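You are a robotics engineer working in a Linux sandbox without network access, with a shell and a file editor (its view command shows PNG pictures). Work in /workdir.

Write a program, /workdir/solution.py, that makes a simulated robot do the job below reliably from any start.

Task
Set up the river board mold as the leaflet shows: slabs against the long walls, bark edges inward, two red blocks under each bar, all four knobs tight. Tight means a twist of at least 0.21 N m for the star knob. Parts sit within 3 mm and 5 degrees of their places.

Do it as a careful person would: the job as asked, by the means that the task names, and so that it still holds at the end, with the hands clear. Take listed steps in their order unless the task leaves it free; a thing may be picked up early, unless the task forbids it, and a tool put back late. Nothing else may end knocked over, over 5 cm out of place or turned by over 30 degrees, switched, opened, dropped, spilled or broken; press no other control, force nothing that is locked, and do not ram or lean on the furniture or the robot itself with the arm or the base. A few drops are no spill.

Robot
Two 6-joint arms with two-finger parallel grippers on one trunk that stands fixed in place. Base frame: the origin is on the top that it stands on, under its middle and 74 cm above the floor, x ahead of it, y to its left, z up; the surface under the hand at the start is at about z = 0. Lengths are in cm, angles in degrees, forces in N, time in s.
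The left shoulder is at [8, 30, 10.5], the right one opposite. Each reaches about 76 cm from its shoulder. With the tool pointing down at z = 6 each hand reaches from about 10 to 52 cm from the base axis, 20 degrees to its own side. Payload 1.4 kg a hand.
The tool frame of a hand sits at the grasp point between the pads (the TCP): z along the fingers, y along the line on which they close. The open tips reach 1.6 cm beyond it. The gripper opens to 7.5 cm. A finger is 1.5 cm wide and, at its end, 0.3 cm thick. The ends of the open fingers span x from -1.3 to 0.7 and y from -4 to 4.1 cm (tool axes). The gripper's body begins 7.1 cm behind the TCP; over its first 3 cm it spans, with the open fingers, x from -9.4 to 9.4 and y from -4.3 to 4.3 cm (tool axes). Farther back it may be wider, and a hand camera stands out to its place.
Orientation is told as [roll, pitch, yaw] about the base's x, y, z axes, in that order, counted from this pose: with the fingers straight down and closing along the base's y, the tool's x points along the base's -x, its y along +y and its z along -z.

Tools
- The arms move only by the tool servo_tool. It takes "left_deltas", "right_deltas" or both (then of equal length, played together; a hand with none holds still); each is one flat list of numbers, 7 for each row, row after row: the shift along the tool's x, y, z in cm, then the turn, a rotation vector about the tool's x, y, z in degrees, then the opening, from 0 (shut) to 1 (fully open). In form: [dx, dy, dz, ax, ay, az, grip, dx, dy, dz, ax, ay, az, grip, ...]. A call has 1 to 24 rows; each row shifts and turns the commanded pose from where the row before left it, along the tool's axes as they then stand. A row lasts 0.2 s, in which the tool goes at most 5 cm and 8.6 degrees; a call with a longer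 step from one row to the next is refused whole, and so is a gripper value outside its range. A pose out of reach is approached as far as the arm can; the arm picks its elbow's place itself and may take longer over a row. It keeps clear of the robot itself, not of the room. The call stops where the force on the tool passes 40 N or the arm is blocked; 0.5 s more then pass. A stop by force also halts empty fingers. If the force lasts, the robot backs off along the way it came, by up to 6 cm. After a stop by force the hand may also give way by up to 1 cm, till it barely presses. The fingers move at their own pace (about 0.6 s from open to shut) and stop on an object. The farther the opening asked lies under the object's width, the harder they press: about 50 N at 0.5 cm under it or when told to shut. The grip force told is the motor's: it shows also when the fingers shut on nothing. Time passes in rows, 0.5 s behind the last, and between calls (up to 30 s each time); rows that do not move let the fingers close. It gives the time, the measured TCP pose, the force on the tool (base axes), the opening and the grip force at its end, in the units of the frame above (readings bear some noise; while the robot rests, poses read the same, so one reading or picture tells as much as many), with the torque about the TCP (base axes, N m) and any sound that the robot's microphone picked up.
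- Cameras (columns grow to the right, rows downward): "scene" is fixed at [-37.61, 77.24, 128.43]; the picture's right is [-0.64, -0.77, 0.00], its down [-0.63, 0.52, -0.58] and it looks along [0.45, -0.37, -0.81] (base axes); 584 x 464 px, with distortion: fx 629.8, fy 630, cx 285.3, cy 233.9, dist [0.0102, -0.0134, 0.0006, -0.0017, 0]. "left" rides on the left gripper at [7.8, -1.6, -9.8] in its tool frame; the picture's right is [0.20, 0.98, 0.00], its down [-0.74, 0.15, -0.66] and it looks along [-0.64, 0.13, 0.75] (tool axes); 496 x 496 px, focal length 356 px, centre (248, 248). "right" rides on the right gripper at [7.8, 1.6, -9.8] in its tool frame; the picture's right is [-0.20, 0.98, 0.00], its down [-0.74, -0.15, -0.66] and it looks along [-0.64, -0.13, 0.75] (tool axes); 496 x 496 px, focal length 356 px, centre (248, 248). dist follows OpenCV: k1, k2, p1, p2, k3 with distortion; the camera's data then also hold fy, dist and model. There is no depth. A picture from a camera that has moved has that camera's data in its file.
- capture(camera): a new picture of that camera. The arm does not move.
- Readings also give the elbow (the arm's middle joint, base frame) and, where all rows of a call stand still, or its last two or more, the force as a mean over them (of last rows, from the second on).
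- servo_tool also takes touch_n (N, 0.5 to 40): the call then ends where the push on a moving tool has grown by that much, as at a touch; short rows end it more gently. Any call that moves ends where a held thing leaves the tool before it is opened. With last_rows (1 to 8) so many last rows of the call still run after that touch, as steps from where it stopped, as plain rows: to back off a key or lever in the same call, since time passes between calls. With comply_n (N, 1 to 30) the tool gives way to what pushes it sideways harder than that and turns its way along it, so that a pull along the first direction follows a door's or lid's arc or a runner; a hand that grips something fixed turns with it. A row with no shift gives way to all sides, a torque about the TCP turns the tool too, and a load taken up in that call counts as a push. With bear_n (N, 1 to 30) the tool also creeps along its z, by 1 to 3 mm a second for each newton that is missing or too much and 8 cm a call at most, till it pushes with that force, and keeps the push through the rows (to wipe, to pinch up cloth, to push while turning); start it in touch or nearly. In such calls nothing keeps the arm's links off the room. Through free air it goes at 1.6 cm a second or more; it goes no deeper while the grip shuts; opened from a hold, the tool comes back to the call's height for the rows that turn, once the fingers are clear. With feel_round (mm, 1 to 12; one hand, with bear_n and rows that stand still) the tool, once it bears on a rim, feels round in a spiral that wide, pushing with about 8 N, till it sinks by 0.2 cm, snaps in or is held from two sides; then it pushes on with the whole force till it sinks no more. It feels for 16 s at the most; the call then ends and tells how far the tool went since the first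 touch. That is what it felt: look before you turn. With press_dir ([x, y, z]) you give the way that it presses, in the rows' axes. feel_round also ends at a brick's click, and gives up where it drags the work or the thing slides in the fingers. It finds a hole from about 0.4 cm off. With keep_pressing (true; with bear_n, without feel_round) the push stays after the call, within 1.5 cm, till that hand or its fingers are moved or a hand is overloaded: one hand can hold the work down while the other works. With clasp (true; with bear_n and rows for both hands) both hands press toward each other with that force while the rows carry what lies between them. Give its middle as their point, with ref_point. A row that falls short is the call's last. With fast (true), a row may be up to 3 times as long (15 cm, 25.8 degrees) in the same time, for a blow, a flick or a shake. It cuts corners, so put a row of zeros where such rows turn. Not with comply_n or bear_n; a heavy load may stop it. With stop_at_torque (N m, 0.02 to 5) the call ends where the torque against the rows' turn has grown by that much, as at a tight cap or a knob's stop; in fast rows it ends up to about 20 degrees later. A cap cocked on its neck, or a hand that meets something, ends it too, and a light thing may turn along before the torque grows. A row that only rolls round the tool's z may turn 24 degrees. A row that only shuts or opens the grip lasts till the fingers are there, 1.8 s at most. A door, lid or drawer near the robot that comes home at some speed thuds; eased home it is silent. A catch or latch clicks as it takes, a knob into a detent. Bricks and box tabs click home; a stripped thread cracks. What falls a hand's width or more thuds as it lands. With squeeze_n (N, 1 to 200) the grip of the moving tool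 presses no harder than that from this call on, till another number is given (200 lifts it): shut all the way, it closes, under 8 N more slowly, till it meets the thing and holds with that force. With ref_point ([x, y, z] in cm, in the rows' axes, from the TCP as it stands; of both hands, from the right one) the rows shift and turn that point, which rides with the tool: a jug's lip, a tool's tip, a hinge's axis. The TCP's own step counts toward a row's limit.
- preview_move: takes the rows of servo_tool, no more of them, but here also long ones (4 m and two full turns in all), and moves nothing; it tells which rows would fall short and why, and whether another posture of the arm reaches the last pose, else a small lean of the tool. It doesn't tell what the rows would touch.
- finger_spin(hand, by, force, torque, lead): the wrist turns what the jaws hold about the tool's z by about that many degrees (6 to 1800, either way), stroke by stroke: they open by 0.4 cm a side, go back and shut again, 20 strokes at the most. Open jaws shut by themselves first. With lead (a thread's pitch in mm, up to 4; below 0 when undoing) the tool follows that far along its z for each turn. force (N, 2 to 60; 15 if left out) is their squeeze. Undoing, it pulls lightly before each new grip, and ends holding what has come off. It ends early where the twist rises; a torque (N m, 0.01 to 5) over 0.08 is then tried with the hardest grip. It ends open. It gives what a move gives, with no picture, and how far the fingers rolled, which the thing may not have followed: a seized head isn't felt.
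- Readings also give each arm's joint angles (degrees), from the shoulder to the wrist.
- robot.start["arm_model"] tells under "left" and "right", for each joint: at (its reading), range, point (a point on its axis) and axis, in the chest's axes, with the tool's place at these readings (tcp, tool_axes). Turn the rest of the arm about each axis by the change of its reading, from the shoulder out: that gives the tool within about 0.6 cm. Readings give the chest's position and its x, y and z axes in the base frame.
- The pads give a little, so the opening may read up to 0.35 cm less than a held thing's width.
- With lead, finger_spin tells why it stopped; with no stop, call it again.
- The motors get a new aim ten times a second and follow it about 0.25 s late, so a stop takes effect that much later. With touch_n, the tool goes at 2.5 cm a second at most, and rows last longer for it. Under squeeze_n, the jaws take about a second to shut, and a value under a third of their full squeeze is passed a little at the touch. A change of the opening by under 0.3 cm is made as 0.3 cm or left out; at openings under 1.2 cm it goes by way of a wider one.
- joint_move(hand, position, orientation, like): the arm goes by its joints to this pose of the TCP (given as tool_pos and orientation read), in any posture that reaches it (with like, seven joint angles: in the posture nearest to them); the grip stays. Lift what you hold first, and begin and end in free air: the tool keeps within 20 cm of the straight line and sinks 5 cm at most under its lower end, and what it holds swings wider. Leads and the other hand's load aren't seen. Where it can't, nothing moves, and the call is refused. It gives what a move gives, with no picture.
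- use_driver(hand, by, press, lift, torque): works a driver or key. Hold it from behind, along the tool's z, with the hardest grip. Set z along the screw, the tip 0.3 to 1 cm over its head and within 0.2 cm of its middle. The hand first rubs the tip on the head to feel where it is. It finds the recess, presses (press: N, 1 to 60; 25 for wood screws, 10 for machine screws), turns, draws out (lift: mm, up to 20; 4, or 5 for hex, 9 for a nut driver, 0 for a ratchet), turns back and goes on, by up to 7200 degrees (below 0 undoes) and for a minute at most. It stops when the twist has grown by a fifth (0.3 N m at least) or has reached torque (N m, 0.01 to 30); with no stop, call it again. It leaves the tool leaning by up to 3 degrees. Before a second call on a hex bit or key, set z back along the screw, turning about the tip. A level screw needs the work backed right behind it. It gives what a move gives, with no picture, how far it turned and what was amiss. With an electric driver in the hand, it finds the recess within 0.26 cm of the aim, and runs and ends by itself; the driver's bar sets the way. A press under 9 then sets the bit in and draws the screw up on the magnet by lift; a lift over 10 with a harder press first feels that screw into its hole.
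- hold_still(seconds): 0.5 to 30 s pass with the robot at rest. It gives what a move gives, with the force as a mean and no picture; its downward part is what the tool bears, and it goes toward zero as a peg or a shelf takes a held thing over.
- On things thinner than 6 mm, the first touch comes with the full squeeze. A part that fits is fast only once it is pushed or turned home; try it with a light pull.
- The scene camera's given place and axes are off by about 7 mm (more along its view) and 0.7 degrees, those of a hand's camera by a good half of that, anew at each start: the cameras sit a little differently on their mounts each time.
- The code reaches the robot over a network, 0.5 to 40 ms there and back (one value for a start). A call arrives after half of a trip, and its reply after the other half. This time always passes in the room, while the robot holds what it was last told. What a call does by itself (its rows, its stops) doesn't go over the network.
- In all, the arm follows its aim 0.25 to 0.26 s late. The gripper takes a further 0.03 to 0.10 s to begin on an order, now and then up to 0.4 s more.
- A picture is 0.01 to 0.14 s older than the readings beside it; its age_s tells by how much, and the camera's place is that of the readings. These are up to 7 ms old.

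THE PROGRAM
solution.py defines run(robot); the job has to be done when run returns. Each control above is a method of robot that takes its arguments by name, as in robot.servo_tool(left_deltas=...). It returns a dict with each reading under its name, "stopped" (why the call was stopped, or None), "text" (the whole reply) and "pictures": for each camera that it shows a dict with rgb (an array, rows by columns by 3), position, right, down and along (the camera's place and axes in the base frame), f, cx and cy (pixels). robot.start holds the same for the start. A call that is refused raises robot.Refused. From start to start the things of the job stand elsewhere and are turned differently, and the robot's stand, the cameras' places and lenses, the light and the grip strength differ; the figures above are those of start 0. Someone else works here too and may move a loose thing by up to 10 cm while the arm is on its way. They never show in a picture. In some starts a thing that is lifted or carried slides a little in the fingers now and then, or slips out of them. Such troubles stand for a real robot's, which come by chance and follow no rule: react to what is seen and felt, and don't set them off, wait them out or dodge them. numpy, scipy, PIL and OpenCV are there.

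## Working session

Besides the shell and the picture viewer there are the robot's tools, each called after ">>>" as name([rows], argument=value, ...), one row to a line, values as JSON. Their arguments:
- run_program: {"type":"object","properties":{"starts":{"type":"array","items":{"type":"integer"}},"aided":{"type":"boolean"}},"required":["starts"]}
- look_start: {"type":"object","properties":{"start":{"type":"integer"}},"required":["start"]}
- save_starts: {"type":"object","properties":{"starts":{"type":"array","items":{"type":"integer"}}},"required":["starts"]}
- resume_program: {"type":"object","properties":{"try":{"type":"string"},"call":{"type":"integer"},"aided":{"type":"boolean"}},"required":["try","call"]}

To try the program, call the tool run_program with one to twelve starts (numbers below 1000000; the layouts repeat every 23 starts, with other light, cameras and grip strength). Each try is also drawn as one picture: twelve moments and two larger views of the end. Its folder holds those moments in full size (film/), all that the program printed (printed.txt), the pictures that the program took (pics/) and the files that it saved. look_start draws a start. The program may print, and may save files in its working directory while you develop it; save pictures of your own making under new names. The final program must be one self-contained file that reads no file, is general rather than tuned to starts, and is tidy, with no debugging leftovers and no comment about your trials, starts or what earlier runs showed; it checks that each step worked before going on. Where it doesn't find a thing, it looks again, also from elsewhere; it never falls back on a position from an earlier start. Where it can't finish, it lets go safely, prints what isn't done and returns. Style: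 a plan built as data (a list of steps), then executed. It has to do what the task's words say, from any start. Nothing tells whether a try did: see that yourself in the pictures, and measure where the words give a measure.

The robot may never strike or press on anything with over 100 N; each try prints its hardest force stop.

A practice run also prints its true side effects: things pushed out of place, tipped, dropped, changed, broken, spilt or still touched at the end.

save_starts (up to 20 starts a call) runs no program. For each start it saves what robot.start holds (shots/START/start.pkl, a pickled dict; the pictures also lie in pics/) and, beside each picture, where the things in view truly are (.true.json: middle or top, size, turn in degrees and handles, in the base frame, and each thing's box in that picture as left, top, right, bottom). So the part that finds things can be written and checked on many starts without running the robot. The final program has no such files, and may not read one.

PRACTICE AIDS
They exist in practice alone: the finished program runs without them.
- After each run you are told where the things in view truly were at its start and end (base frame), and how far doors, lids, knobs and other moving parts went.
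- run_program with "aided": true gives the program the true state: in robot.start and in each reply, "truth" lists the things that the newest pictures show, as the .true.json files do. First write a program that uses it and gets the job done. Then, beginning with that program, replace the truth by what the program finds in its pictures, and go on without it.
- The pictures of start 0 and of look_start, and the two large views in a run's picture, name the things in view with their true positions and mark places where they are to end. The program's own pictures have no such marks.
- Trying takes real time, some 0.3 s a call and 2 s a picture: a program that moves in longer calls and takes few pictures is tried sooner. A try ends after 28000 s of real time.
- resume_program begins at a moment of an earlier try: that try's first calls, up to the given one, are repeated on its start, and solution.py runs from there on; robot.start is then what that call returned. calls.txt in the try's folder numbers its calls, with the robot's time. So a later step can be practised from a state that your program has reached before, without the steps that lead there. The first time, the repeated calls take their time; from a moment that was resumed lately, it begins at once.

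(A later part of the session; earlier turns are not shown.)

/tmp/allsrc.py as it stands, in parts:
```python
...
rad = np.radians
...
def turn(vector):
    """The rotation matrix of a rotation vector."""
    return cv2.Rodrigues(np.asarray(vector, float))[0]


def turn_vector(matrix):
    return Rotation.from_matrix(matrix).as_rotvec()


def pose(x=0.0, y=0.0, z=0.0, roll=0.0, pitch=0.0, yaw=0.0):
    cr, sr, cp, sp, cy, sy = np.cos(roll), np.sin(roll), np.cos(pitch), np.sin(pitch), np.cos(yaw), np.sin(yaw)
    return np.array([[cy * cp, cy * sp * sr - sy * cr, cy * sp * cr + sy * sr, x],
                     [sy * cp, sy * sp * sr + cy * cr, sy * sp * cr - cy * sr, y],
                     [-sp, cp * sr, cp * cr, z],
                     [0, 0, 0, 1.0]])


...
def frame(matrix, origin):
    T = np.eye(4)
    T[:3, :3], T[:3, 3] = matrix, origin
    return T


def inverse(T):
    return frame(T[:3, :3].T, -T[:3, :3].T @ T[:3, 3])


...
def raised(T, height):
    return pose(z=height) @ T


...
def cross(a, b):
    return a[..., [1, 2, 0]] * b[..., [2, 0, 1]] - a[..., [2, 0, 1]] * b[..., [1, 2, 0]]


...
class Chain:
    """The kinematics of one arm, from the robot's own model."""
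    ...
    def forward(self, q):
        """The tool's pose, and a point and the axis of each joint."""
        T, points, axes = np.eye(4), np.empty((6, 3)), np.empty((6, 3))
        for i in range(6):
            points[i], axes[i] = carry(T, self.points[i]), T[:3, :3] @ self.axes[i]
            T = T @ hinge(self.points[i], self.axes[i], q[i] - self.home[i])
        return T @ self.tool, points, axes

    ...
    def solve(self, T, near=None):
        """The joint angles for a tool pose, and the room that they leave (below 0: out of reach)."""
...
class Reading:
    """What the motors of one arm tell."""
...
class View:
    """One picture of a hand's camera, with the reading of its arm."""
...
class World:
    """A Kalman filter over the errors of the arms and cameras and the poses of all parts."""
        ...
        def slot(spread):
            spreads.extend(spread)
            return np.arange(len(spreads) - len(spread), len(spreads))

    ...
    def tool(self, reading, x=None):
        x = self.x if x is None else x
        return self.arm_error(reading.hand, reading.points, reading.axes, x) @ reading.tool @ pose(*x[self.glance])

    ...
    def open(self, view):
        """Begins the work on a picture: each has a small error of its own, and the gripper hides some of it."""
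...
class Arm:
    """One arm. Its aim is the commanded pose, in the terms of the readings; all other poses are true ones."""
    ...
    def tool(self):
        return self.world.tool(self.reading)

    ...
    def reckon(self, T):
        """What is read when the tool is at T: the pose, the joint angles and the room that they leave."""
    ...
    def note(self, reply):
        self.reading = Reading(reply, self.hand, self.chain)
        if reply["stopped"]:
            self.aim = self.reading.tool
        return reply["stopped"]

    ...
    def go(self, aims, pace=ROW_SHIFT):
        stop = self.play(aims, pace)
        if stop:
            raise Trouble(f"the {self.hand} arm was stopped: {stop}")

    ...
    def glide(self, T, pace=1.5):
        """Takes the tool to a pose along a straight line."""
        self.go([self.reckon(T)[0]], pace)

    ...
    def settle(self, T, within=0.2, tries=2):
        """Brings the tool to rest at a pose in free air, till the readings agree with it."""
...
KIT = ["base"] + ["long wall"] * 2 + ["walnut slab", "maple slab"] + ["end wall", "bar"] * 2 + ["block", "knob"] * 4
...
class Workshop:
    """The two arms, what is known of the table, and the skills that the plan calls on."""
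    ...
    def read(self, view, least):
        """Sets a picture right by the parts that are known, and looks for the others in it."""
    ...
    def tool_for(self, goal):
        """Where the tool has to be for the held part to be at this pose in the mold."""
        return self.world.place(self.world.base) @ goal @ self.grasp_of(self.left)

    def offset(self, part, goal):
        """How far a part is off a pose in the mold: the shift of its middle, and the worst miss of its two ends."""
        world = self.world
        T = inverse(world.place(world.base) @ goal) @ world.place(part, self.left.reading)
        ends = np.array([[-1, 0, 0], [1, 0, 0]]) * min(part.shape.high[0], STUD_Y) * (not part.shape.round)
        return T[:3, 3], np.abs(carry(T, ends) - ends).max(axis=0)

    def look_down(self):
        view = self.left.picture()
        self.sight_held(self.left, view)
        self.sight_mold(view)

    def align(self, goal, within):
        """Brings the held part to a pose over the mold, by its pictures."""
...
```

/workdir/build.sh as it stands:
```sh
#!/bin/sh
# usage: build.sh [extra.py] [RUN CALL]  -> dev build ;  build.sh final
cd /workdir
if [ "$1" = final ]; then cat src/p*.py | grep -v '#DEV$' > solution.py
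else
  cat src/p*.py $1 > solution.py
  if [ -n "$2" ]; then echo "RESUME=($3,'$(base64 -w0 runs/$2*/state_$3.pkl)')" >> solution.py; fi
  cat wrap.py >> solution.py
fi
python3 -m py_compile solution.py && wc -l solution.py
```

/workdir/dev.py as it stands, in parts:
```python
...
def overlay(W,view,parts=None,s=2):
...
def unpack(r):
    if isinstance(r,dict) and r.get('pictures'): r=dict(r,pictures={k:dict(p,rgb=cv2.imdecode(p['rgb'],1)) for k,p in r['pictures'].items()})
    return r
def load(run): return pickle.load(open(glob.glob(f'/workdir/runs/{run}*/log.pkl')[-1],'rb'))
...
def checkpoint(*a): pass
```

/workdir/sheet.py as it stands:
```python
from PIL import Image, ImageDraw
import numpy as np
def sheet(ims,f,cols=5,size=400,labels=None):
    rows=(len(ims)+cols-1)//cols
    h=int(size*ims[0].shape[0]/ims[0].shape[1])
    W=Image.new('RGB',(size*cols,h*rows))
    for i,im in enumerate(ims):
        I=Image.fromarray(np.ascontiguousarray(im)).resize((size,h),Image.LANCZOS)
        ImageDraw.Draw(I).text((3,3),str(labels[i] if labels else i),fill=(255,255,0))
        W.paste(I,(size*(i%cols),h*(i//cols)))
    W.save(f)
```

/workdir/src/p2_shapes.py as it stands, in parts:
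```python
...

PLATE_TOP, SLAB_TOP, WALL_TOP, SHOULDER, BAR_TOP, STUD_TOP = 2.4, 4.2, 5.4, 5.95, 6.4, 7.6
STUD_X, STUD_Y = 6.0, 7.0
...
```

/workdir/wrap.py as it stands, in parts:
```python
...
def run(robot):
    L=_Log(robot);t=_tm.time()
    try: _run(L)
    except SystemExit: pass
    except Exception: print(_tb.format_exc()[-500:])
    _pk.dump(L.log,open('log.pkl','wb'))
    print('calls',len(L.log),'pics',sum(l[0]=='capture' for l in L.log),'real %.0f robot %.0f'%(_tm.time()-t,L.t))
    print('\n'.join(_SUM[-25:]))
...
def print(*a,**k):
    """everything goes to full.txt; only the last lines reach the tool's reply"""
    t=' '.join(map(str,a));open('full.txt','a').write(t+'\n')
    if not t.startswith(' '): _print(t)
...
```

```bash
cd /workdir && cat > t20.py <<'E'
from dev import *
for run in ('015_start0','015_start2','015_start3'):
    L=load(run);st=unpack(L[0][2]);K=Chain(st,'left');r=Reading(st,'left',K);cmd=r.tool;prev=None
    for i,(n,k,rep) in enumerate(L[1:]):
        if n!='servo_tool' or 'left_deltas' not in k: continue
        for row in np.reshape(k['left_deltas'],(-1,7)): cmd=cmd@frame(turn(rad(row[3:6])),row[:3])
        r=Reading(rep,'left',K);T,p,a=K.forward(r.q)
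        J=np.hstack([cross(a,T[:3,3]-p),a]).T
        d=np.r_[(cmd-r.tool)[:3,3],turn_vector(cmd[:3,:3]@r.tool[:3,:3].T)]
        u=T[:2,3]-K.foot;R=np.linalg.norm(u);u/=R
        if d[2]>-0.0 : prev=d
        if d[2]<-0.25 and prev is not None and r.force[2]>1.5:
            e=d-prev;print(i,'r %.0f'%R,'dz %.2f dr %.2f'%(e[2],e[:2]@u),np.degrees(np.linalg.solve(J,e)),r.force)
E
python3 t20.py
```

```text
15 r 24 dz -0.42 dr -0.49 [ 0.26 -0.94  0.85  0.3   1.31 -0.24] [1.2 0.9 3.6]
39 r 40 dz -0.76 dr -0.26 [ 0.05  0.58  0.96 -0.55  0.16 -0.79] [ 0.4 -0.1  1.7]
111 r 17 dz -0.51 dr -0.17 [ 0.15  0.25  0.96 -0.78  0.83  0.46] [-1.5 -0.1  4.2]
112 r 17 dz -2.72 dr -0.10 [ 0.73  2.28  4.68 -5.65  1.53  1.25] [-3.   3.  25.7]
113 r 17 dz -2.74 dr -0.24 [ 0.63  2.47  4.63 -5.3   1.54  1.05] [-2.4  0.7 25.9]
114 r 17 dz -2.62 dr -0.29 [ 0.71  2.18  4.48 -5.1   1.84  0.73] [-2.   1.1 26.5]
124 r 17 dz -0.41 dr -0.16 [ 0.13  0.37  0.67 -0.54  0.58 -0.07] [1.2 1.3 2.3]
125 r 17 dz -2.56 dr -0.09 [ 0.84  2.79  3.98 -5.    1.79  0.97] [-2.6  3.2 24.2]
126 r 17 dz -2.54 dr -0.16 [ 0.5   2.69  4.04 -4.91  1.55  0.63] [-2.6  1.9 25. ]
127 r 17 dz -2.50 dr -0.27 [ 0.04  2.4   4.16 -4.79  1.25  0.18] [-2.7  2.  23.5]
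153 r 33 dz -0.59 dr -0.13 [-0.08  0.79  0.46 -0.62 -0.06 -0.02] [ 0.  -0.2  2.6]
169 r 40 dz -0.68 dr -0.31 [-0.17  0.35  1.01 -0.42  0.43 -0.07] [1.3 1.6 2.4]
202 r 29 dz -0.44 dr -0.27 [ 0.07  0.18  0.9  -0.57 -0.11 -0.06] [0.3 0.2 2.1]
235 r 29 dz -0.83 dr 0.05 [ 0.05  0.65  1.25 -2.13  0.16  0.1 ] [-0.1  0.8  7.4]
236 r 29 dz -0.78 dr -0.60 [ 0.09  0.83  0.89 -0.18  0.62 -0.03] [1.4 0.  5.7]
241 r 30 dz -0.48 dr 0.14 [ 0.08  1.14 -0.06 -0.68  0.29  0.58] [-0.1 -0.6  2.1]
15 r 24 dz -0.76 dr -0.22 [ 0.58 -0.63  1.52 -0.47  1.33  0.26] [1.  1.2 2.3]
51 r 25 dz -0.62 dr -0.04 [ 0.13  0.69  0.77 -0.9  -0.14 -0.17] [0.  0.2 4.4]
73 r 30 dz -0.66 dr -0.12 [ 0.39  0.61  0.83 -0.73  0.03  0.39] [0.7 0.8 2. ]
97 r 48 dz -0.87 dr -0.21 [-0.3   0.43  1.09 -0.82  0.62 -0.4 ] [1.  4.1 2.5]
114 r 35 dz -2.72 dr -0.20 [ 0.16  2.94  2.17 -2.5   1.58  0.45] [-0.5  1.  13.7]
115 r 35 dz -2.73 dr -0.41 [ 0.08  2.67  2.51 -2.46  1.55 -0.14] [-0.9  0.3 14.6]
116 r 35 dz -2.73 dr -0.48 [ 0.07  2.7   2.46 -2.24  1.58 -0.15] [-1.3  1.3 13.9]
124 r 35 dz -2.76 dr -0.15 [ 0.25  2.89  2.33 -2.87  1.63  0.17] [-3.6  0.7 12.1]
125 r 35 dz -2.76 dr -0.28 [ 0.25  2.96  2.21 -2.52  1.63 -0.33] [-2.3  0.4 12.6]
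126 r 35 dz -2.77 dr -0.48 [ 0.25  2.87  2.28 -2.12  1.8  -0.34] [-1.9  1.  12.6]
137 r 35 dz -2.78 dr -0.13 [ 0.37  2.69  2.65 -3.2   1.51  0.49] [-0.5  0.3 13.1]
138 r 35 dz -2.79 dr -0.27 [ 0.26  2.85  2.44 -2.74  1.53 -0.13] [-0.8  0.1 13.4]
139 r 35 dz -2.79 dr -0.50 [ 0.3   2.96  2.2  -1.94  1.74 -0.21] [-0.4  0.3 13.4]
15 r 24 dz -0.43 dr -0.38 [-0.1  -0.45  0.69  0.43  0.68 -0.7 ] [0.5 1.4 2.6]
54 r 25 dz -0.91 dr 0.02 [-0.15  0.56  1.52 -1.91 -0.27 -0.34] [4.  0.7 7.1]
55 r 25 dz -0.91 dr 0.15 [-0.28  1.04  1.03 -1.7  -0.52 -0.17] [ 2.2 -0.3  5.1]
94 r 24 dz -0.92 dr -0.04 [ 0.07  0.49  1.65 -1.9   0.17  0.37] [3.8 0.2 7. ]
121 r 35 dz -0.84 dr -0.17 [ 0.06  0.7   1.01 -0.85 -0.08 -0.12] [ 2.2 -0.7  4.4]
122 r 35 dz -0.80 dr -0.28 [ 0.09  0.83  0.74 -0.31 -0.01  0.02] [-0.4  0.4  2.3]
123 r 35 dz -0.79 dr -0.32 [-0.05  1.07  0.4   0.19  0.05 -0.11] [-0.9  0.   2.1]
124 r 35 dz -0.84 dr -0.43 [ 0.09  1.12  0.37  0.45 -0.28 -0.05] [-1.4  1.1  3.1]
132 r 35 dz -0.84 dr -0.25 [ 0.3   0.68  1.05 -0.72  0.09  0.04] [ 0.5 -0.1  4.1]
133 r 35 dz -0.83 dr -0.31 [ 0.19  1.02  0.6  -0.09  0.24  0.14] [1.2 0.5 3.4]
134 r 35 dz -0.83 dr -0.37 [ 0.05  0.91  0.69 -0.    0.01 -0.19] [1.1 1.1 3. ]
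135 r 35 dz -0.84 dr -0.48 [ 0.21  0.89  0.71  0.2  -0.09 -0.02] [-0.3  0.5  3.4]
146 r 35 dz -0.83 dr -0.20 [ 0.06  0.87  0.85 -0.62  0.4   0.16] [2.6 0.  5. ]
147 r 35 dz -0.79 dr -0.29 [-0.01  1.35  0.09  0.45  0.32  0.01] [-1.7  0.2  2.5]
148 r 35 dz -0.82 dr -0.38 [ 0.03  1.04  0.53  0.2   0.12 -0.14] [-2.  -0.6  2. ]
149 r 35 dz -0.86 dr -0.56 [ 0.03  0.83  0.82  0.29 -0.1  -0.11] [ 0.3 -0.1  3.6]
156 r 35 dz -0.83 dr -0.26 [-0.15  0.69  0.97 -0.61 -0.03  0.03] [0.6 0.2 2.7]
158 r 35 dz -0.81 dr -0.38 [ 0.01  0.79  0.82 -0.13  0.12 -0.01] [-1.1  0.4  1.9]
159 r 35 dz -0.80 dr -0.32 [-0.07  0.88  0.66 -0.08  0.02 -0.18] [-0.5  0.9  2.3]
166 r 35 dz -0.82 dr -0.15 [ 0.13  0.83  0.85 -0.72  0.22 -0.04] [ 0.5 -0.9  3.5]
167 r 35 dz -0.79 dr -0.21 [-0.04  1.04  0.52 -0.19  0.28 -0.1 ] [-3.5  0.7  2.4]
168 r 35 dz -0.83 dr -0.30 [ 0.01  1.2   0.35  0.2   0.14 -0.13] [-1.5 -0.8  2.3]
169 r 35 dz -0.85 dr -0.40 [-0.04  0.97  0.63  0.12 -0.17 -0.16] [-0.1  0.3  3. ]
212 r 26 dz -0.58 dr -0.29 [ 0.07  0.9   0.56 -0.14  0.4  -0.06] [-0.7 -0.6  3.2]
213 r 26 dz -2.11 dr -0.55 [-0.01  2.35  2.71 -2.64  0.5   0.14] [ 0.2  0.3 15.4]
214 r 26 dz -2.08 dr -0.52 [-0.1   2.96  2.04 -1.97  0.37 -0.15] [-1.6 -0.6 14.9]
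215 r 26 dz -2.08 dr -0.50 [-0.19  2.6   2.41 -2.4   0.45 -0.74] [-2.4 -0.6 13.3]
```

```bash
cd /workdir && sed -i 's/= 2.4, 4.2, 5.4, 5.95, 6.4, 7.6/= 2.2, 4.0, 5.2, 5.75, 6.2, 7.6/' src/p2_shapes.py && cat > x3.py <<'E'
_insert=Workshop.insert
def _ins(self,goal):
    arm=self.left;W=self.world;ledge=3.0
    if arm.held.kind!='end wall': return _insert(self,goal)
    checkpoint(self)
    H=lambda: self.offset(arm.held,goal)[0]
    aim=lambda G,h,x=0,y=0: arm.reckon(self.tool_for(raised(G@pose(x,y),h)))[0]
    def shoulder(d):
        q=arm.chain.solve(arm.aim,arm.reading.q)[0];T=arm.chain.forward(q)[0];r=np.linalg.norm(T[:2,3]-arm.chain.foot)-2
        return arm.aim@inverse(T)@arm.chain.forward(q+[0,d/r,0,0,0,0])[0]
    self.align(raised(goal,ledge+.5),within=.1)
    arm.go([aim(goal,ledge+.5,0,.6),aim(goal,ledge-.9,0,.6)],.3);top=H()[2];print('top %.2f'%top)
    def h1(G):
        for k in range(3):
            arm.settle(self.tool_for(raised(G,top+.2)),within=.1,tries=1 if k==0 else 2)
            a=arm.aim;arm.go([shoulder(.9)],.2)
            if H()[2]<top-.2: return k+1
            arm.go([a])
        return 0
    def crossing(G,amp=1.1,depth=.6):
        arm.go([aim(G,top-depth-.2)],.25)
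        if H()[2]<top-.2: return 1
        for k,(x,y) in enumerate(((0,1),(1,0),(.7,.7),(.7,-.7))):
            arm.go([aim(G,top-depth,s*amp*x,s*amp*y) for s in (1,-1,0)],.25)
            if H()[2]<top-.25: return k+2
        return 0
    def spiral(G,depth=.6):
        arm.go([aim(G,top-depth-.2)],.25)
        if H()[2]<top-.2: return 1
        for k,r in enumerate((.6,.8,1.0,1.2)):
            arm.go([aim(G,top-depth,r*np.cos(t),r*np.sin(t)) for t in np.arange(16)*np.pi/8]+[aim(G,top-depth)],.5)
            if H()[2]<top-.25: return k+2
        return 0
    def feel(G):
        t=arm.aim
        r=self.robot.servo_tool(left_deltas=[0,0,0,0,0,0,0]*2,bear_n=5,feel_round=4);arm.note(r);arm.aim=arm.reading.tool
        print(' ',r['text'][:300].replace('\n',' | '))
        return int(H()[2]<top-.25)
    for name,m in (('h1',h1),('cross',crossing),('spiral',spiral),('feel',feel)):
        out=[]
        for x,y,w in ((0,0,0),(0,.15,0),(0,-.15,0),(.2,0,0),(-.15,.1,0),(0,0,1)):
            if name=='h1': x,y,w=x/3,y/3,w/3
            G=goal@pose(x,y,yaw=rad(w))
            arm.glide(self.tool_for(raised(G,top+.5)),.5)
            arm.settle(self.tool_for(raised(G,top+.35)),within=.12)
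            n=m(G);h=H()[2]
            arm.go([aim(goal,h-.9)],.25);out.append('%d:%.1f/%.1f'%(n,10*(top-h),10*(top-H()[2])))
        arm.glide(self.tool_for(raised(goal,top+.5)),.5);self.look_down()
        print(name,' '.join(out),np.r_[W.x[arm.held.slot[:3]],np.degrees(W.x[arm.held.slot[3:]])])
    raise SystemExit
Workshop.insert=_ins
E
./build.sh x3.py
```

```text
1458 solution.py
```

>>> run_program(starts=[0,1,2,3])

```text
start 0: the program ran to its end; ended at 572 s after 246 calls; force stops 0; side effects: mold end0 is still touched; picture: runs/016_start0/film.png
truly, at the start (base frame, cm): mold base middle [34.3, 31.3, 3.8], turned -9.0 degrees; long white wall middle [40.1, 49.8, 1.5], turned -1.0 degrees; yellow end wall middle [12.4, 55.2, 1.5], turned -136.0 degrees; clamp bar middle [40.6, 63.4, 0.5], turned -98.0 degrees; long white wall middle [38.4, 56.7, 1.5], turned 0.0 degrees; yellow end wall middle [41.0, 72.5, 1.5], turned -83.0 degrees; clamp bar middle [37.0, -4.3, 0.5], turned 91.0 degrees; dark walnut slab middle [42.8, 12.7, 0.9], turned -178.0 degrees; pale maple slab middle [34.6, 2.2, 0.9], turned -179.0 degrees; red block middle [11.8, 1.2, 0.6], turned -50.0 degrees; red block middle [19.7, -2.1, 0.6], turned 27.0 degrees; red block middle [37.9, -14.1, 0.6], turned -108.0 degrees; red block middle [49.2, -5.6, 0.6], turned -107.0 degrees; star knob middle [24.9, 76.4, 1.0], turned 14.0 degrees; star knob middle [25.9, 71.1, 1.0], turned 168.0 degrees; star knob middle [24.4, -15.7, 1.0], turned -61.0 degrees
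truly, at the end (base frame, cm): mold base middle [34.3, 31.2, 3.8], turned -9.0 degrees; long white wall middle [35.3, 38.2, 3.7], turned -9.0 degrees; yellow end wall middle [22.9, 33.1, 6.5], turned 171.0 degrees; clamp bar middle [40.6, 63.4, 0.5], turned -98.0 degrees; long white wall middle [33.2, 24.4, 3.7], turned 172.0 degrees; yellow end wall middle [41.0, 72.5, 1.5], turned -83.0 degrees; clamp bar middle [37.0, -4.3, 0.5], turned 91.0 degrees; dark walnut slab middle [42.8, 12.7, 0.9], turned -178.0 degrees; pale maple slab middle [34.6, 2.2, 0.9], turned -179.0 degrees; red block middle [11.8, 1.2, 0.6], turned -50.0 degrees; red block middle [19.7, -2.1, 0.6], turned 27.0 degrees; red block middle [37.9, -14.1, 0.6], turned -108.0 degrees; red block middle [49.2, -5.6, 0.6], turned -107.0 degrees; star knob middle [24.9, 76.4, 1.0], turned 14.0 degrees; star knob middle [25.9, 71.1, 1.0], turned 168.0 degrees; star knob middle [24.4, -15.7, 1.0], turned -61.0 degrees
survey 17 [-0.34  0.08  0.21  0.26 -1.49  7.9 ]
top 2.87
h1 1:6.6/14.2 2:6.6/14.1 1:5.4/13.3 1:6.6/14.0 1:6.1/15.5 1:6.7/15.0 [ 0.07 -0.02 -2.87 -0.5  -1.45  0.26]
cross 1:4.9/11.5 1:5.7/11.8 2:6.0/14.9 1:5.1/10.9 1:5.0/10.8 1:3.9/8.7 [ 0.1  -0.   -2.96 -0.67 -1.59  0.23]
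spiral 1:4.8/10.5 1:5.0/10.7 1:4.9/10.8 1:4.9/10.8 1:5.0/11.4 1:2.2/3.0 [ 0.05 -0.   -3.02 -0.66 -1.26  0.32]
feel 1:34.0/34.4 1:32.8/34.2 1:33.1/34.4 1:34.0/34.8 1:34.6/35.0 1:34.9/35.5 [ 0.09 -0.   -2.97 -0.78 -0.42  0.14]
calls 247 pics 39 real 985 robot 955

start 1: the program ran to its end; ended at 610 s after 243 calls; force stops 0; side effects: mold end1 is still touched; picture: runs/016_start1/film.png
truly, at the start (base frame, cm): mold base middle [31.7, 29.6, 3.8], turned -86.0 degrees; long white wall middle [31.4, 50.7, 1.5], turned -1.0 degrees; yellow end wall middle [32.6, 72.9, 1.5], turned -81.0 degrees; clamp bar middle [35.3, 61.8, 0.5], turned -86.0 degrees; long white wall middle [37.7, 56.3, 1.5], turned 5.0 degrees; yellow end wall middle [39.5, 66.8, 1.5], turned -82.0 degrees; clamp bar middle [37.7, -3.7, 0.5], turned -88.0 degrees; dark walnut slab middle [31.9, 9.4, 0.9], turned -180.0 degrees; pale maple slab middle [35.0, 2.6, 0.9], turned 180.0 degrees; red block middle [20.9, -6.3, 0.6], turned 102.0 degrees; red block middle [28.5, -14.6, 0.6], turned -113.0 degrees; red block middle [49.5, 3.7, 0.6], turned 85.0 degrees; red block middle [43.2, -15.1, 0.6], turned -48.0 degrees; star knob middle [23.0, 72.8, 1.0], turned -83.0 degrees; star knob middle [40.4, 80.3, 1.0], turned 66.0 degrees; star knob middle [11.8, -17.8, 1.0], turned -79.0 degrees
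truly, at the end (base frame, cm): mold base middle [31.7, 29.6, 3.8], turned -86.0 degrees; long white wall middle [38.7, 30.2, 3.7], turned -87.0 degrees; yellow end wall middle [32.6, 72.9, 1.5], turned -81.0 degrees; clamp bar middle [35.3, 61.8, 0.5], turned -86.0 degrees; long white wall middle [24.8, 29.1, 3.7], turned 95.0 degrees; yellow end wall middle [30.4, 41.4, 5.9], turned -86.0 degrees; clamp bar middle [37.7, -3.7, 0.5], turned -88.0 degrees; dark walnut slab middle [31.9, 9.4, 0.9], turned -180.0 degrees; pale maple slab middle [35.0, 2.6, 0.9], turned 180.0 degrees; red block middle [20.9, -6.3, 0.6], turned 102.0 degrees; red block middle [28.5, -14.6, 0.6], turned -113.0 degrees; red block middle [49.5, 3.7, 0.6], turned 85.0 degrees; red block middle [43.2, -15.1, 0.6], turned -48.0 degrees; star knob middle [23.0, 72.8, 1.0], turned -83.0 degrees; star knob middle [40.4, 80.3, 1.0], turned 66.0 degrees; star knob middle [11.8, -17.8, 1.0], turned -79.0 degrees
survey 17 [-0.47 -0.18 -0.02  0.09 -1.3  -0.4 ]
top 2.86
h1 1:2.3/11.0 1:5.0/13.6 1:4.7/14.0 1:4.9/14.4 1:3.6/11.8 1:4.4/14.1 [-0.04  0.02 -2.03  0.09 10.88 -0.25]
cross 1:4.2/7.9 1:3.7/8.1 1:6.2/12.0 3:6.1/10.7 1:4.8/9.6 1:4.2/10.1 [-0.03  0.02 -2.02  0.02 10.9  -0.26]
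spiral 1:4.1/7.4 0:1.4/1.8 0:1.5/1.9 2:5.8/13.0 1:4.1/7.8 1:4.2/9.2 [-0.04  0.04 -2.01  0.01 10.91 -0.21]
feel 1:30.6/31.3 1:6.0/5.7 1:4.0/7.8 1:2.9/3.1 1:11.5/12.9 1:12.3/22.0 [-0.09 -0.04 -1.21  0.28 18.85 -0.53]
calls 244 pics 36 real 1048 robot 1017

start 2: the program ran to its end; ended at 658 s after 287 calls; force stops 0; side effects: mold end0 is still touched; picture: runs/016_start2/film.png
truly, at the start (base frame, cm): mold base middle [28.5, 32.9, 3.8], turned 1.0 degrees; long white wall middle [32.1, 49.8, 1.5], turned 10.0 degrees; yellow end wall middle [21.3, 74.2, 1.5], turned 74.0 degrees; clamp bar middle [28.6, 63.6, 0.5], turned -96.0 degrees; long white wall middle [38.9, 57.5, 1.5], turned -3.0 degrees; yellow end wall middle [40.6, 68.5, 1.5], turned -88.0 degrees; clamp bar middle [40.1, -4.6, 0.5], turned -99.0 degrees; dark walnut slab middle [35.4, 16.1, 0.9], turned -176.0 degrees; pale maple slab middle [23.4, 3.2, 0.9], turned 2.0 degrees; red block middle [21.5, -5.3, 0.6], turned -102.0 degrees; red block middle [14.1, -8.4, 0.6], turned 38.0 degrees; red block middle [40.5, -13.0, 0.6], turned -112.0 degrees; red block middle [44.9, -11.3, 0.6], turned 176.0 degrees; star knob middle [24.5, 81.7, 1.0], turned 168.0 degrees; star knob middle [31.3, 77.2, 1.0], turned 39.0 degrees; star knob middle [19.8, -15.7, 1.0], turned 147.0 degrees
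truly, at the end (base frame, cm): mold base middle [28.5, 32.9, 3.8], turned 1.0 degrees; long white wall middle [28.3, 39.9, 3.7], turned 2.0 degrees; yellow end wall middle [39.9, 33.0, 6.2], turned 2.0 degrees; clamp bar middle [28.6, 63.6, 0.5], turned -96.0 degrees; long white wall middle [28.7, 25.9, 3.7], turned -179.0 degrees; yellow end wall middle [40.6, 68.5, 1.5], turned -88.0 degrees; clamp bar middle [40.1, -4.6, 0.5], turned -99.0 degrees; dark walnut slab middle [35.4, 16.1, 0.9], turned -176.0 degrees; pale maple slab middle [23.4, 3.2, 0.9], turned 2.0 degrees; red block middle [21.5, -5.3, 0.6], turned -102.0 degrees; red block middle [14.1, -8.4, 0.6], turned 38.0 degrees; red block middle [40.5, -13.0, 0.6], turned -112.0 degrees; red block middle [44.9, -11.3, 0.6], turned 176.0 degrees; star knob middle [24.5, 81.7, 1.0], turned 168.0 degrees; star knob middle [31.3, 77.2, 1.0], turned 39.0 degrees; star knob middle [19.8, -15.7, 1.0], turned 147.0 degrees
survey 17 [-0.58  0.16  0.6   1.53 -0.1  -1.28]
top 2.58
h1 0:-0.6/0.6 1:3.1/6.9 0:1.6/10.2 1:2.0/11.1 3:2.7/9.0 3:2.7/10.6 [-0.09  0.17 -2.62 -0.77  0.85 -0.04]
cross 2:6.1/13.1 1:4.2/6.2 4:6.5/15.2 2:6.3/13.1 1:2.3/4.2 1:3.4/6.6 [-0.08  0.18 -2.61 -0.74  0.76 -0.07]
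spiral 3:8.1/17.0 1:2.2/4.0 4:6.7/15.6 2:4.8/12.3 1:3.4/6.0 1:4.3/7.0 [-0.1   0.16 -2.62 -0.7   0.8  -0.11]
feel 1:31.5/32.4 1:29.6/31.0 0:1.9/3.3 1:7.2/6.2 1:4.4/5.0 1:8.9/6.1 [-0.09  0.14 -2.59 -0.84  1.01 -0.04]
calls 288 pics 41 real 1060 robot 1030

start 3: the program ran to its end; ended at 257 s after 106 calls; force stops 0; side effects: mold side0 is still touched; picture: runs/016_start3/film.png
truly, at the start (base frame, cm): mold base middle [29.0, 34.6, 3.8], turned -175.0 degrees; long white wall middle [33.6, 50.4, 1.5], turned 2.0 degrees; yellow end wall middle [16.6, 65.8, 1.5], turned 84.0 degrees; long white wall middle [30.3, 56.4, 1.5], turned 1.0 degrees; yellow end wall middle [36.9, 69.3, 1.5], turned -99.0 degrees; clamp bar middle [38.4, -2.7, 0.5], turned -88.0 degrees; dark walnut slab middle [42.7, 11.3, 0.9], turned -1.0 degrees; pale maple slab middle [38.5, 3.1, 0.9], turned -177.0 degrees; red block middle [18.5, -6.9, 0.6], turned 156.0 degrees; red block middle [15.0, 0.2, 0.6], turned 121.0 degrees; red block middle [38.2, -13.4, 0.6], turned -56.0 degrees; red block middle [44.7, -15.0, 0.6], turned -164.0 degrees; star knob middle [8.2, 74.3, 1.0], turned 150.0 degrees; star knob middle [21.2, 74.4, 1.0], turned 62.0 degrees; star knob middle [6.4, -8.8, 1.0], turned 159.0 degrees; star knob middle [29.8, -15.0, 1.0], turned -156.0 degrees
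truly, at the end (base frame, cm): mold base middle [29.0, 34.6, 3.8], turned -175.0 degrees; long white wall middle [28.5, 41.7, 9.5], turned 5.0 degrees; yellow end wall middle [16.6, 65.8, 1.5], turned 84.0 degrees; clamp bar middle [39.3, 63.1, 0.5], turned -96.0 degrees; long white wall middle [30.3, 56.4, 1.5], turned 1.0 degrees; yellow end wall middle [36.9, 69.3, 1.5], turned -99.0 degrees; clamp bar middle [38.4, -2.7, 0.5], turned -88.0 degrees; dark walnut slab middle [42.7, 11.3, 0.9], turned -1.0 degrees; pale maple slab middle [38.5, 3.1, 0.9], turned -177.0 degrees; red block middle [18.5, -6.9, 0.6], turned 156.0 degrees; red block middle [15.0, 0.2, 0.6], turned 121.0 degrees; red block middle [38.2, -13.4, 0.6], turned -56.0 degrees; red block middle [44.7, -15.0, 0.6], turned -164.0 degrees; star knob middle [8.2, 74.3, 1.0], turned 150.0 degrees; star knob middle [6.4, -8.8, 1.0], turned 159.0 degrees; star knob middle [29.8, -15.0, 1.0], turned -156.0 degrees
survey 17 [-0.73 -0.01  0.26  1.62 -1.35 -0.93]
calls 107 pics 34 real 392 robot 363
```

```bash
cd /workdir && grep -v 'follow\|settle' runs/016_start3/full.txt | cut -c1-130 | head -40; for s in 0 1 2; do echo "### $s";  grep -A200 'pick end' runs/016_start$s/full.txt | grep -v settle| cut -c1-200 | head -24; done
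```

```text
survey 17 [-0.73 -0.01  0.26  1.62 -1.35 -0.93]
 == checkpoint 37  t=65
 pick long wall left [32.8  50.6   0.04] moved 0.04 0.0
   held [-0.02 -0.   -2.19 -0.11  0.76  0.45] 2.56
   held [-0.05 -0.03 -2.17 -0.06  0.65  0.34] 2.56
   held [-0.02 -0.03 -2.2  -0.38  0.88  0.3 ] 2.56
  align [ 0.02 -0.17  0.01] [0.02 0.26 0.29]
  sink 4.50 sway 0.00 [ 0.1   2.2  56.41] [ 0.1   2.56 57.1 ] [1.  0.7 4.7]
  sink 4.50 sway 0.30 [-4.57  1.47 55.26] [ 4.57  1.49 55.41] [ 1.  -0.1  4.8]
  sink 4.50 sway 0.50 [-5.81  1.98 55.18] [ 5.81  2.   55.69] [ 1.4 -0.8  5.2]
  sink 4.50 sway 0.70 [-6.05  1.05 54.62] [ 6.06  1.2  55.5 ] [ 0.2 -1.1  4.4]
   held [-0.05 -0.04 -2.2  -0.45  0.94  0.39] 2.56
  align [-0.23 -0.2   0.38] [0.23 0.22 0.6 ]
  sink 4.50 sway 0.00 [-0.5   1.26 55.94] [ 0.51  1.62 56.43] [2.7 0.6 6.6]
  sink 4.50 sway 0.30 [-4.38  0.86 55.19] [ 4.38  1.09 55.42] [0.3 0.8 4.8]
  sink 4.50 sway 0.50 [-6.26  1.15 55.  ] [ 6.27  1.49 55.6 ] [2.2 0.  6.2]
  sink 4.50 sway 0.70 [-5.97  1.13 55.01] [ 5.97  1.35 55.61] [ 2.3 -1.   6.8]
   held [-0.07 -0.03 -2.19 -0.61  1.16  0.36] 2.56
  align [0.41 0.68 0.78] [0.41 0.72 0.8 ]
   held [-0.06 -0.02 -2.17 -0.72  1.29  0.42] 2.56
  align [-0.48 -0.38  0.26] [0.48 0.4  0.55]
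   held [-0.06 -0.02 -2.17 -0.73  1.31  0.42] 2.56
   held [-0.07 -0.03 -2.19 -0.74  1.27  0.38] 2.56
  align [ 0.37  0.14 -0.31] [0.37 0.15 0.39]
  sink 4.50 sway 0.00 [ 0.06  1.15 56.37] [ 0.06  1.65 57.17] [2.9 0.  6.1]
  sink 4.50 sway 0.30 [-4.48  0.53 55.53] [ 4.48  0.65 55.57] [0.1 0.  5.8]
  sink 4.50 sway 0.50 [-5.03  0.91 55.34] [ 5.03  1.15 55.63] [-0.2 -0.1  4.6]
  sink 4.50 sway 0.70 [-5.59  1.   54.76] [ 5.59  1.01 55.28] [ 1.1 -0.1  5.7]
   held [-0.06 -0.03 -2.17 -0.88  1.51  0.3 ] 2.56
  align [-0.08  0.34 -0.08] [0.08 0.38 0.3 ]
  sink 4.50 sway 0.00 [-0.54  1.14 56.36] [ 0.54  1.33 57.11] [2.3 0.5 7.5]
  sink 4.50 sway 0.30 [-4.73  1.   55.7 ] [ 4.73  1.06 55.86] [ 0.7 -0.7  4.7]
  sink 4.50 sway 0.50 [-6.53  1.2  54.95] [ 6.53  1.37 55.53] [-2.  -1.3  3.7]
  sink 4.50 sway 0.70 [-5.48  0.82 55.07] [ 5.48  0.86 55.65] [ 0.1 -1.3  5.5]
   held [-0.08 -0.04 -2.17 -0.92  1.74  0.28] 2.56
  align [-0.94  0.29  0.34] [0.94 0.3  0.69]
   held [-0.09 -0.04 -2.16 -1.08  1.8   0.37] 2.56
  align [ 0.45 -0.    0.82] [0.45 0.11 0.87]
   held [-0.1  -0.04 -2.15 -1.16  1.82  0.39] 2.56
   held [-0.08 -0.04 -2.14 -1.24  1.91  0.35] 2.56
### 0
 pick end wall left [12.47 54.84  2.35] moved 0.11 0.1
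   follow end wall 1.0 0.075
   held [ 0.02 -0.06 -2.39 -0.34 -0.38 -0.14] 1.11
   follow end wall 0.67 0.075
   held [ 0.01 -0.08 -2.52 -0.24 -0.34  0.17] 1.11
   follow base 0.94 0.03
 == checkpoint 110  t=215
   follow end wall 0.95 0.075
   held [ 0.05 -0.04 -2.73 -0.37 -1.32  0.26] 1.11
   follow base 0.96 0.03
  align [-0.13  0.89 -2.21] [0.15 0.93 3.6 ]
top 2.87
   follow end wall 0.97 0.075
   held [ 0.08 -0.02 -2.87 -0.5  -1.45  0.26] 1.11
   follow base 0.85 0.03
h1 1:6.6/14.2 2:6.6/14.1 1:5.4/13.3 1:6.6/14.0 1:6.1/15.5 1:6.7/15.0 [ 0.07 -0.02 -2.87 -0.5  -1.45  0.26]
   follow end wall 1.0 0.075
   held [ 0.1  -0.   -2.96 -0.67 -1.59  0.23] 1.11
   follow base 0.92 0.03
cross 1:4.9/11.5 1:5.7/11.8 2:6.0/14.9 1:5.1/10.9 1:5.0/10.8 1:3.9/8.7 [ 0.1  -0.   -2.96 -0.67 -1.59  0.23]
   follow end wall 0.9 0.075
   held [ 0.05 -0.   -3.02 -0.66 -1.26  0.32] 1.11
   follow base 0.93 0.03
spiral 1:4.8/10.5 1:5.0/10.7 1:4.9/10.8 1:4.9/10.8 1:5.0/11.4 1:2.2/3.0 [ 0.05 -0.   -3.02 -0.66 -1.26  0.32]
### 1
 pick end wall left [39.97 66.87  0.14] moved 0.18 0.0
   follow end wall 1.0 0.075
   held [-0.03  0.02 -2.09  0.1  10.96 -0.22] 1.1
   follow end wall 1.0 0.075
   held [-0.07  0.03 -2.    0.27 11.77 -0.12] 1.1
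   follow base 0.97 0.03
 == checkpoint 96  t=196
   follow end wall 1.0 0.075
   held [-0.04  0.04 -2.01  0.25 11.12 -0.17] 1.1
   follow base 0.93 0.03
  align [ 2.88 -0.8   1.27] [2.89 1.02 2.23]
   follow end wall 1.0 0.075
   held [-0.05  0.03 -2.01  0.21 11.01 -0.15] 1.1
   follow base 0.88 0.03
  align [ 0.12 -0.25 -0.87] [0.12 0.31 0.87]
top 2.86
   follow end wall 1.0 0.075
   held [-0.03  0.02 -2.03  0.09 10.87 -0.25] 1.1
   follow base 0.81 0.03
h1 1:2.3/11.0 1:5.0/13.6 1:4.7/14.0 1:4.9/14.4 1:3.6/11.8 1:4.4/14.1 [-0.04  0.02 -2.03  0.09 10.88 -0.25]
   follow end wall 1.0 0.075
   held [-0.03  0.02 -2.02  0.01 10.88 -0.27] 1.1
   follow base 0.82 0.03
cross 1:4.2/7.9 1:3.7/8.1 1:6.2/12.0 3:6.1/10.7 1:4.8/9.6 1:4.2/10.1 [-0.03  0.02 -2.02  0.02 10.9  -0.26]
### 2
 pick end wall left [19.98 74.65  2.87] moved 0.17 0.0
   follow end wall 0.94 0.075
   held [-0.01  0.08 -2.46 -1.29 -0.21 -0.11] 1.11
   follow end wall 0.97 0.075
   held [-0.07  0.13 -2.51 -1.26 -0.31 -0.22] 1.11
   follow base 0.98 0.03
 == checkpoint 109  t=209
   follow end wall 0.95 0.075
   held [-0.06  0.17 -2.55 -1.09  0.38 -0.18] 1.11
   follow base 0.97 0.03
  align [-0.83  1.56  0.53] [0.84 2.11 1.33]
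   follow end wall 1.0 0.075
   held [-0.08  0.15 -2.61 -0.92  0.76  0.06] 1.11
   follow base 0.98 0.03
  align [1.6  0.8  0.03] [1.61 1.44 0.27]
   follow end wall 0.97 0.075
   held [-0.09  0.17 -2.61 -0.94  0.95 -0.09] 1.11
   follow base 0.99 0.03
  align [-0.96 -0.53 -0.12] [0.96 0.8  0.21]
top 2.58
   follow end wall 1.0 0.075
   held [-0.09  0.17 -2.62 -0.76  0.84 -0.04] 1.11
   follow base 0.86 0.03
h1 0:-0.6/0.6 1:3.1/6.9 0:1.6/10.2 1:2.0/11.1 3:2.7/9.0 3:2.7/10.6 [-0.09  0.17 -2.62 -0.77  0.85 -0.04]
```

```bash
cd /workdir && cat > rp.py <<'E'
"""usage: rp.py RUN i j k : overlays of pictures i j k (numbers among the captures) using the logged estimate"""
from dev import *
import zlib
def shots(run):
    L=load(run);st=unpack(L[0][2]);out=[]
    f=glob.glob(f'/workdir/runs/{run}*/views.pkl')[-1]
    return L,pickle.load(open(f,'rb'))
def build(L,snap):
    i,hand,x,P,parts,rd=snap
    W=World(KIT);W.x=x;W.P=P.astype(float)
    for p,(a,k) in zip(W.parts,parts): p.parent=W.parts[a] if isinstance(a,int) else a;p.known=k
    r=Reading.__new__(Reading);vars(r).update(rd)
    v=View(unpack(L[i][2])['pictures'][hand],r);x0=W.x.copy();P0=W.P.copy();W.open(v);W.x=x0;W.P=P0
    return W,v
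if __name__=='__main__':
    L,S=shots(sys.argv[1]);print(len(S),[(k,s[0]) for k,s in enumerate(S)] if len(sys.argv)<3 else '')
    ims=[];ks=[int(a) for a in sys.argv[2:]]
    for k in ks: W,v=build(L,S[k]);ims.append(overlay(W,v))
    if ims: sheet(ims,'view/a.png',cols=min(3,len(ims)),size=992 if len(ims)==1 else 800 if len(ims)==2 else 620,labels=ks)
E
cat >> wrap.py <<'E'
# ---- the estimate after each picture, for rp.py
_VIEWS=[];_PEND=[]
def _flush():
    while _PEND:
        i,arm,v=_PEND.pop();W=arm.world
        _VIEWS.append((i,arm.hand,W.x.copy(),W.P.astype('float32'),[(W.parts.index(p.parent) if isinstance(p.parent,Part) else p.parent,p.known) for p in W.parts],vars(v.reading)))
_pic,_play=Arm.picture,Arm.play
def _picture(self):
    _flush();v=_pic(self);_PEND.append((len(self.robot.log)-1,self,v));print('    [pic %d]'%len(_VIEWS));return v
def _playing(self,*a,**k): _flush();return _play(self,*a,**k)
Arm.picture,Arm.play=_picture,_playing
E
sed -i "s#^    _pk.dump(L.log,open('log.pkl','wb'))#    _flush();_pk.dump(_VIEWS,open('views.pkl','wb'));_pk.dump(L.log,open('log.pkl','wb'))#" wrap.py
cat > t21.py <<'E'
from dev import *
import zlib
def state(run,n): return pickle.loads(zlib.decompress(open(glob.glob(f'/workdir/runs/{run}*/state_{n}.pkl')[-1],'rb').read()))
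if __name__=='__main__':
  ims=[]
  for run,n in (('016_start0',110),('016_start1',96),('016_start2',109)):
    S=state(run,n);L=load(run);W=World(KIT);W.x,W.P=S['x'],S['P']
    for p,(a,k,s,e) in zip(W.parts,S['parts']): p.parent=W.parts[a] if isinstance(a,int) else a;p.known=k
    r=Reading.__new__(Reading);vars(r).update(S['arms']['left']['reading'])
    v=View(unpack(L[n][2])['pictures']['left'],r);x=W.x.copy();W.open(v);W.x=x
    ims.append(overlay(W,v))
  sheet(ims,'view/a.png',cols=3,size=660)
E
python3 t21.py
```

```text
(no output)
```

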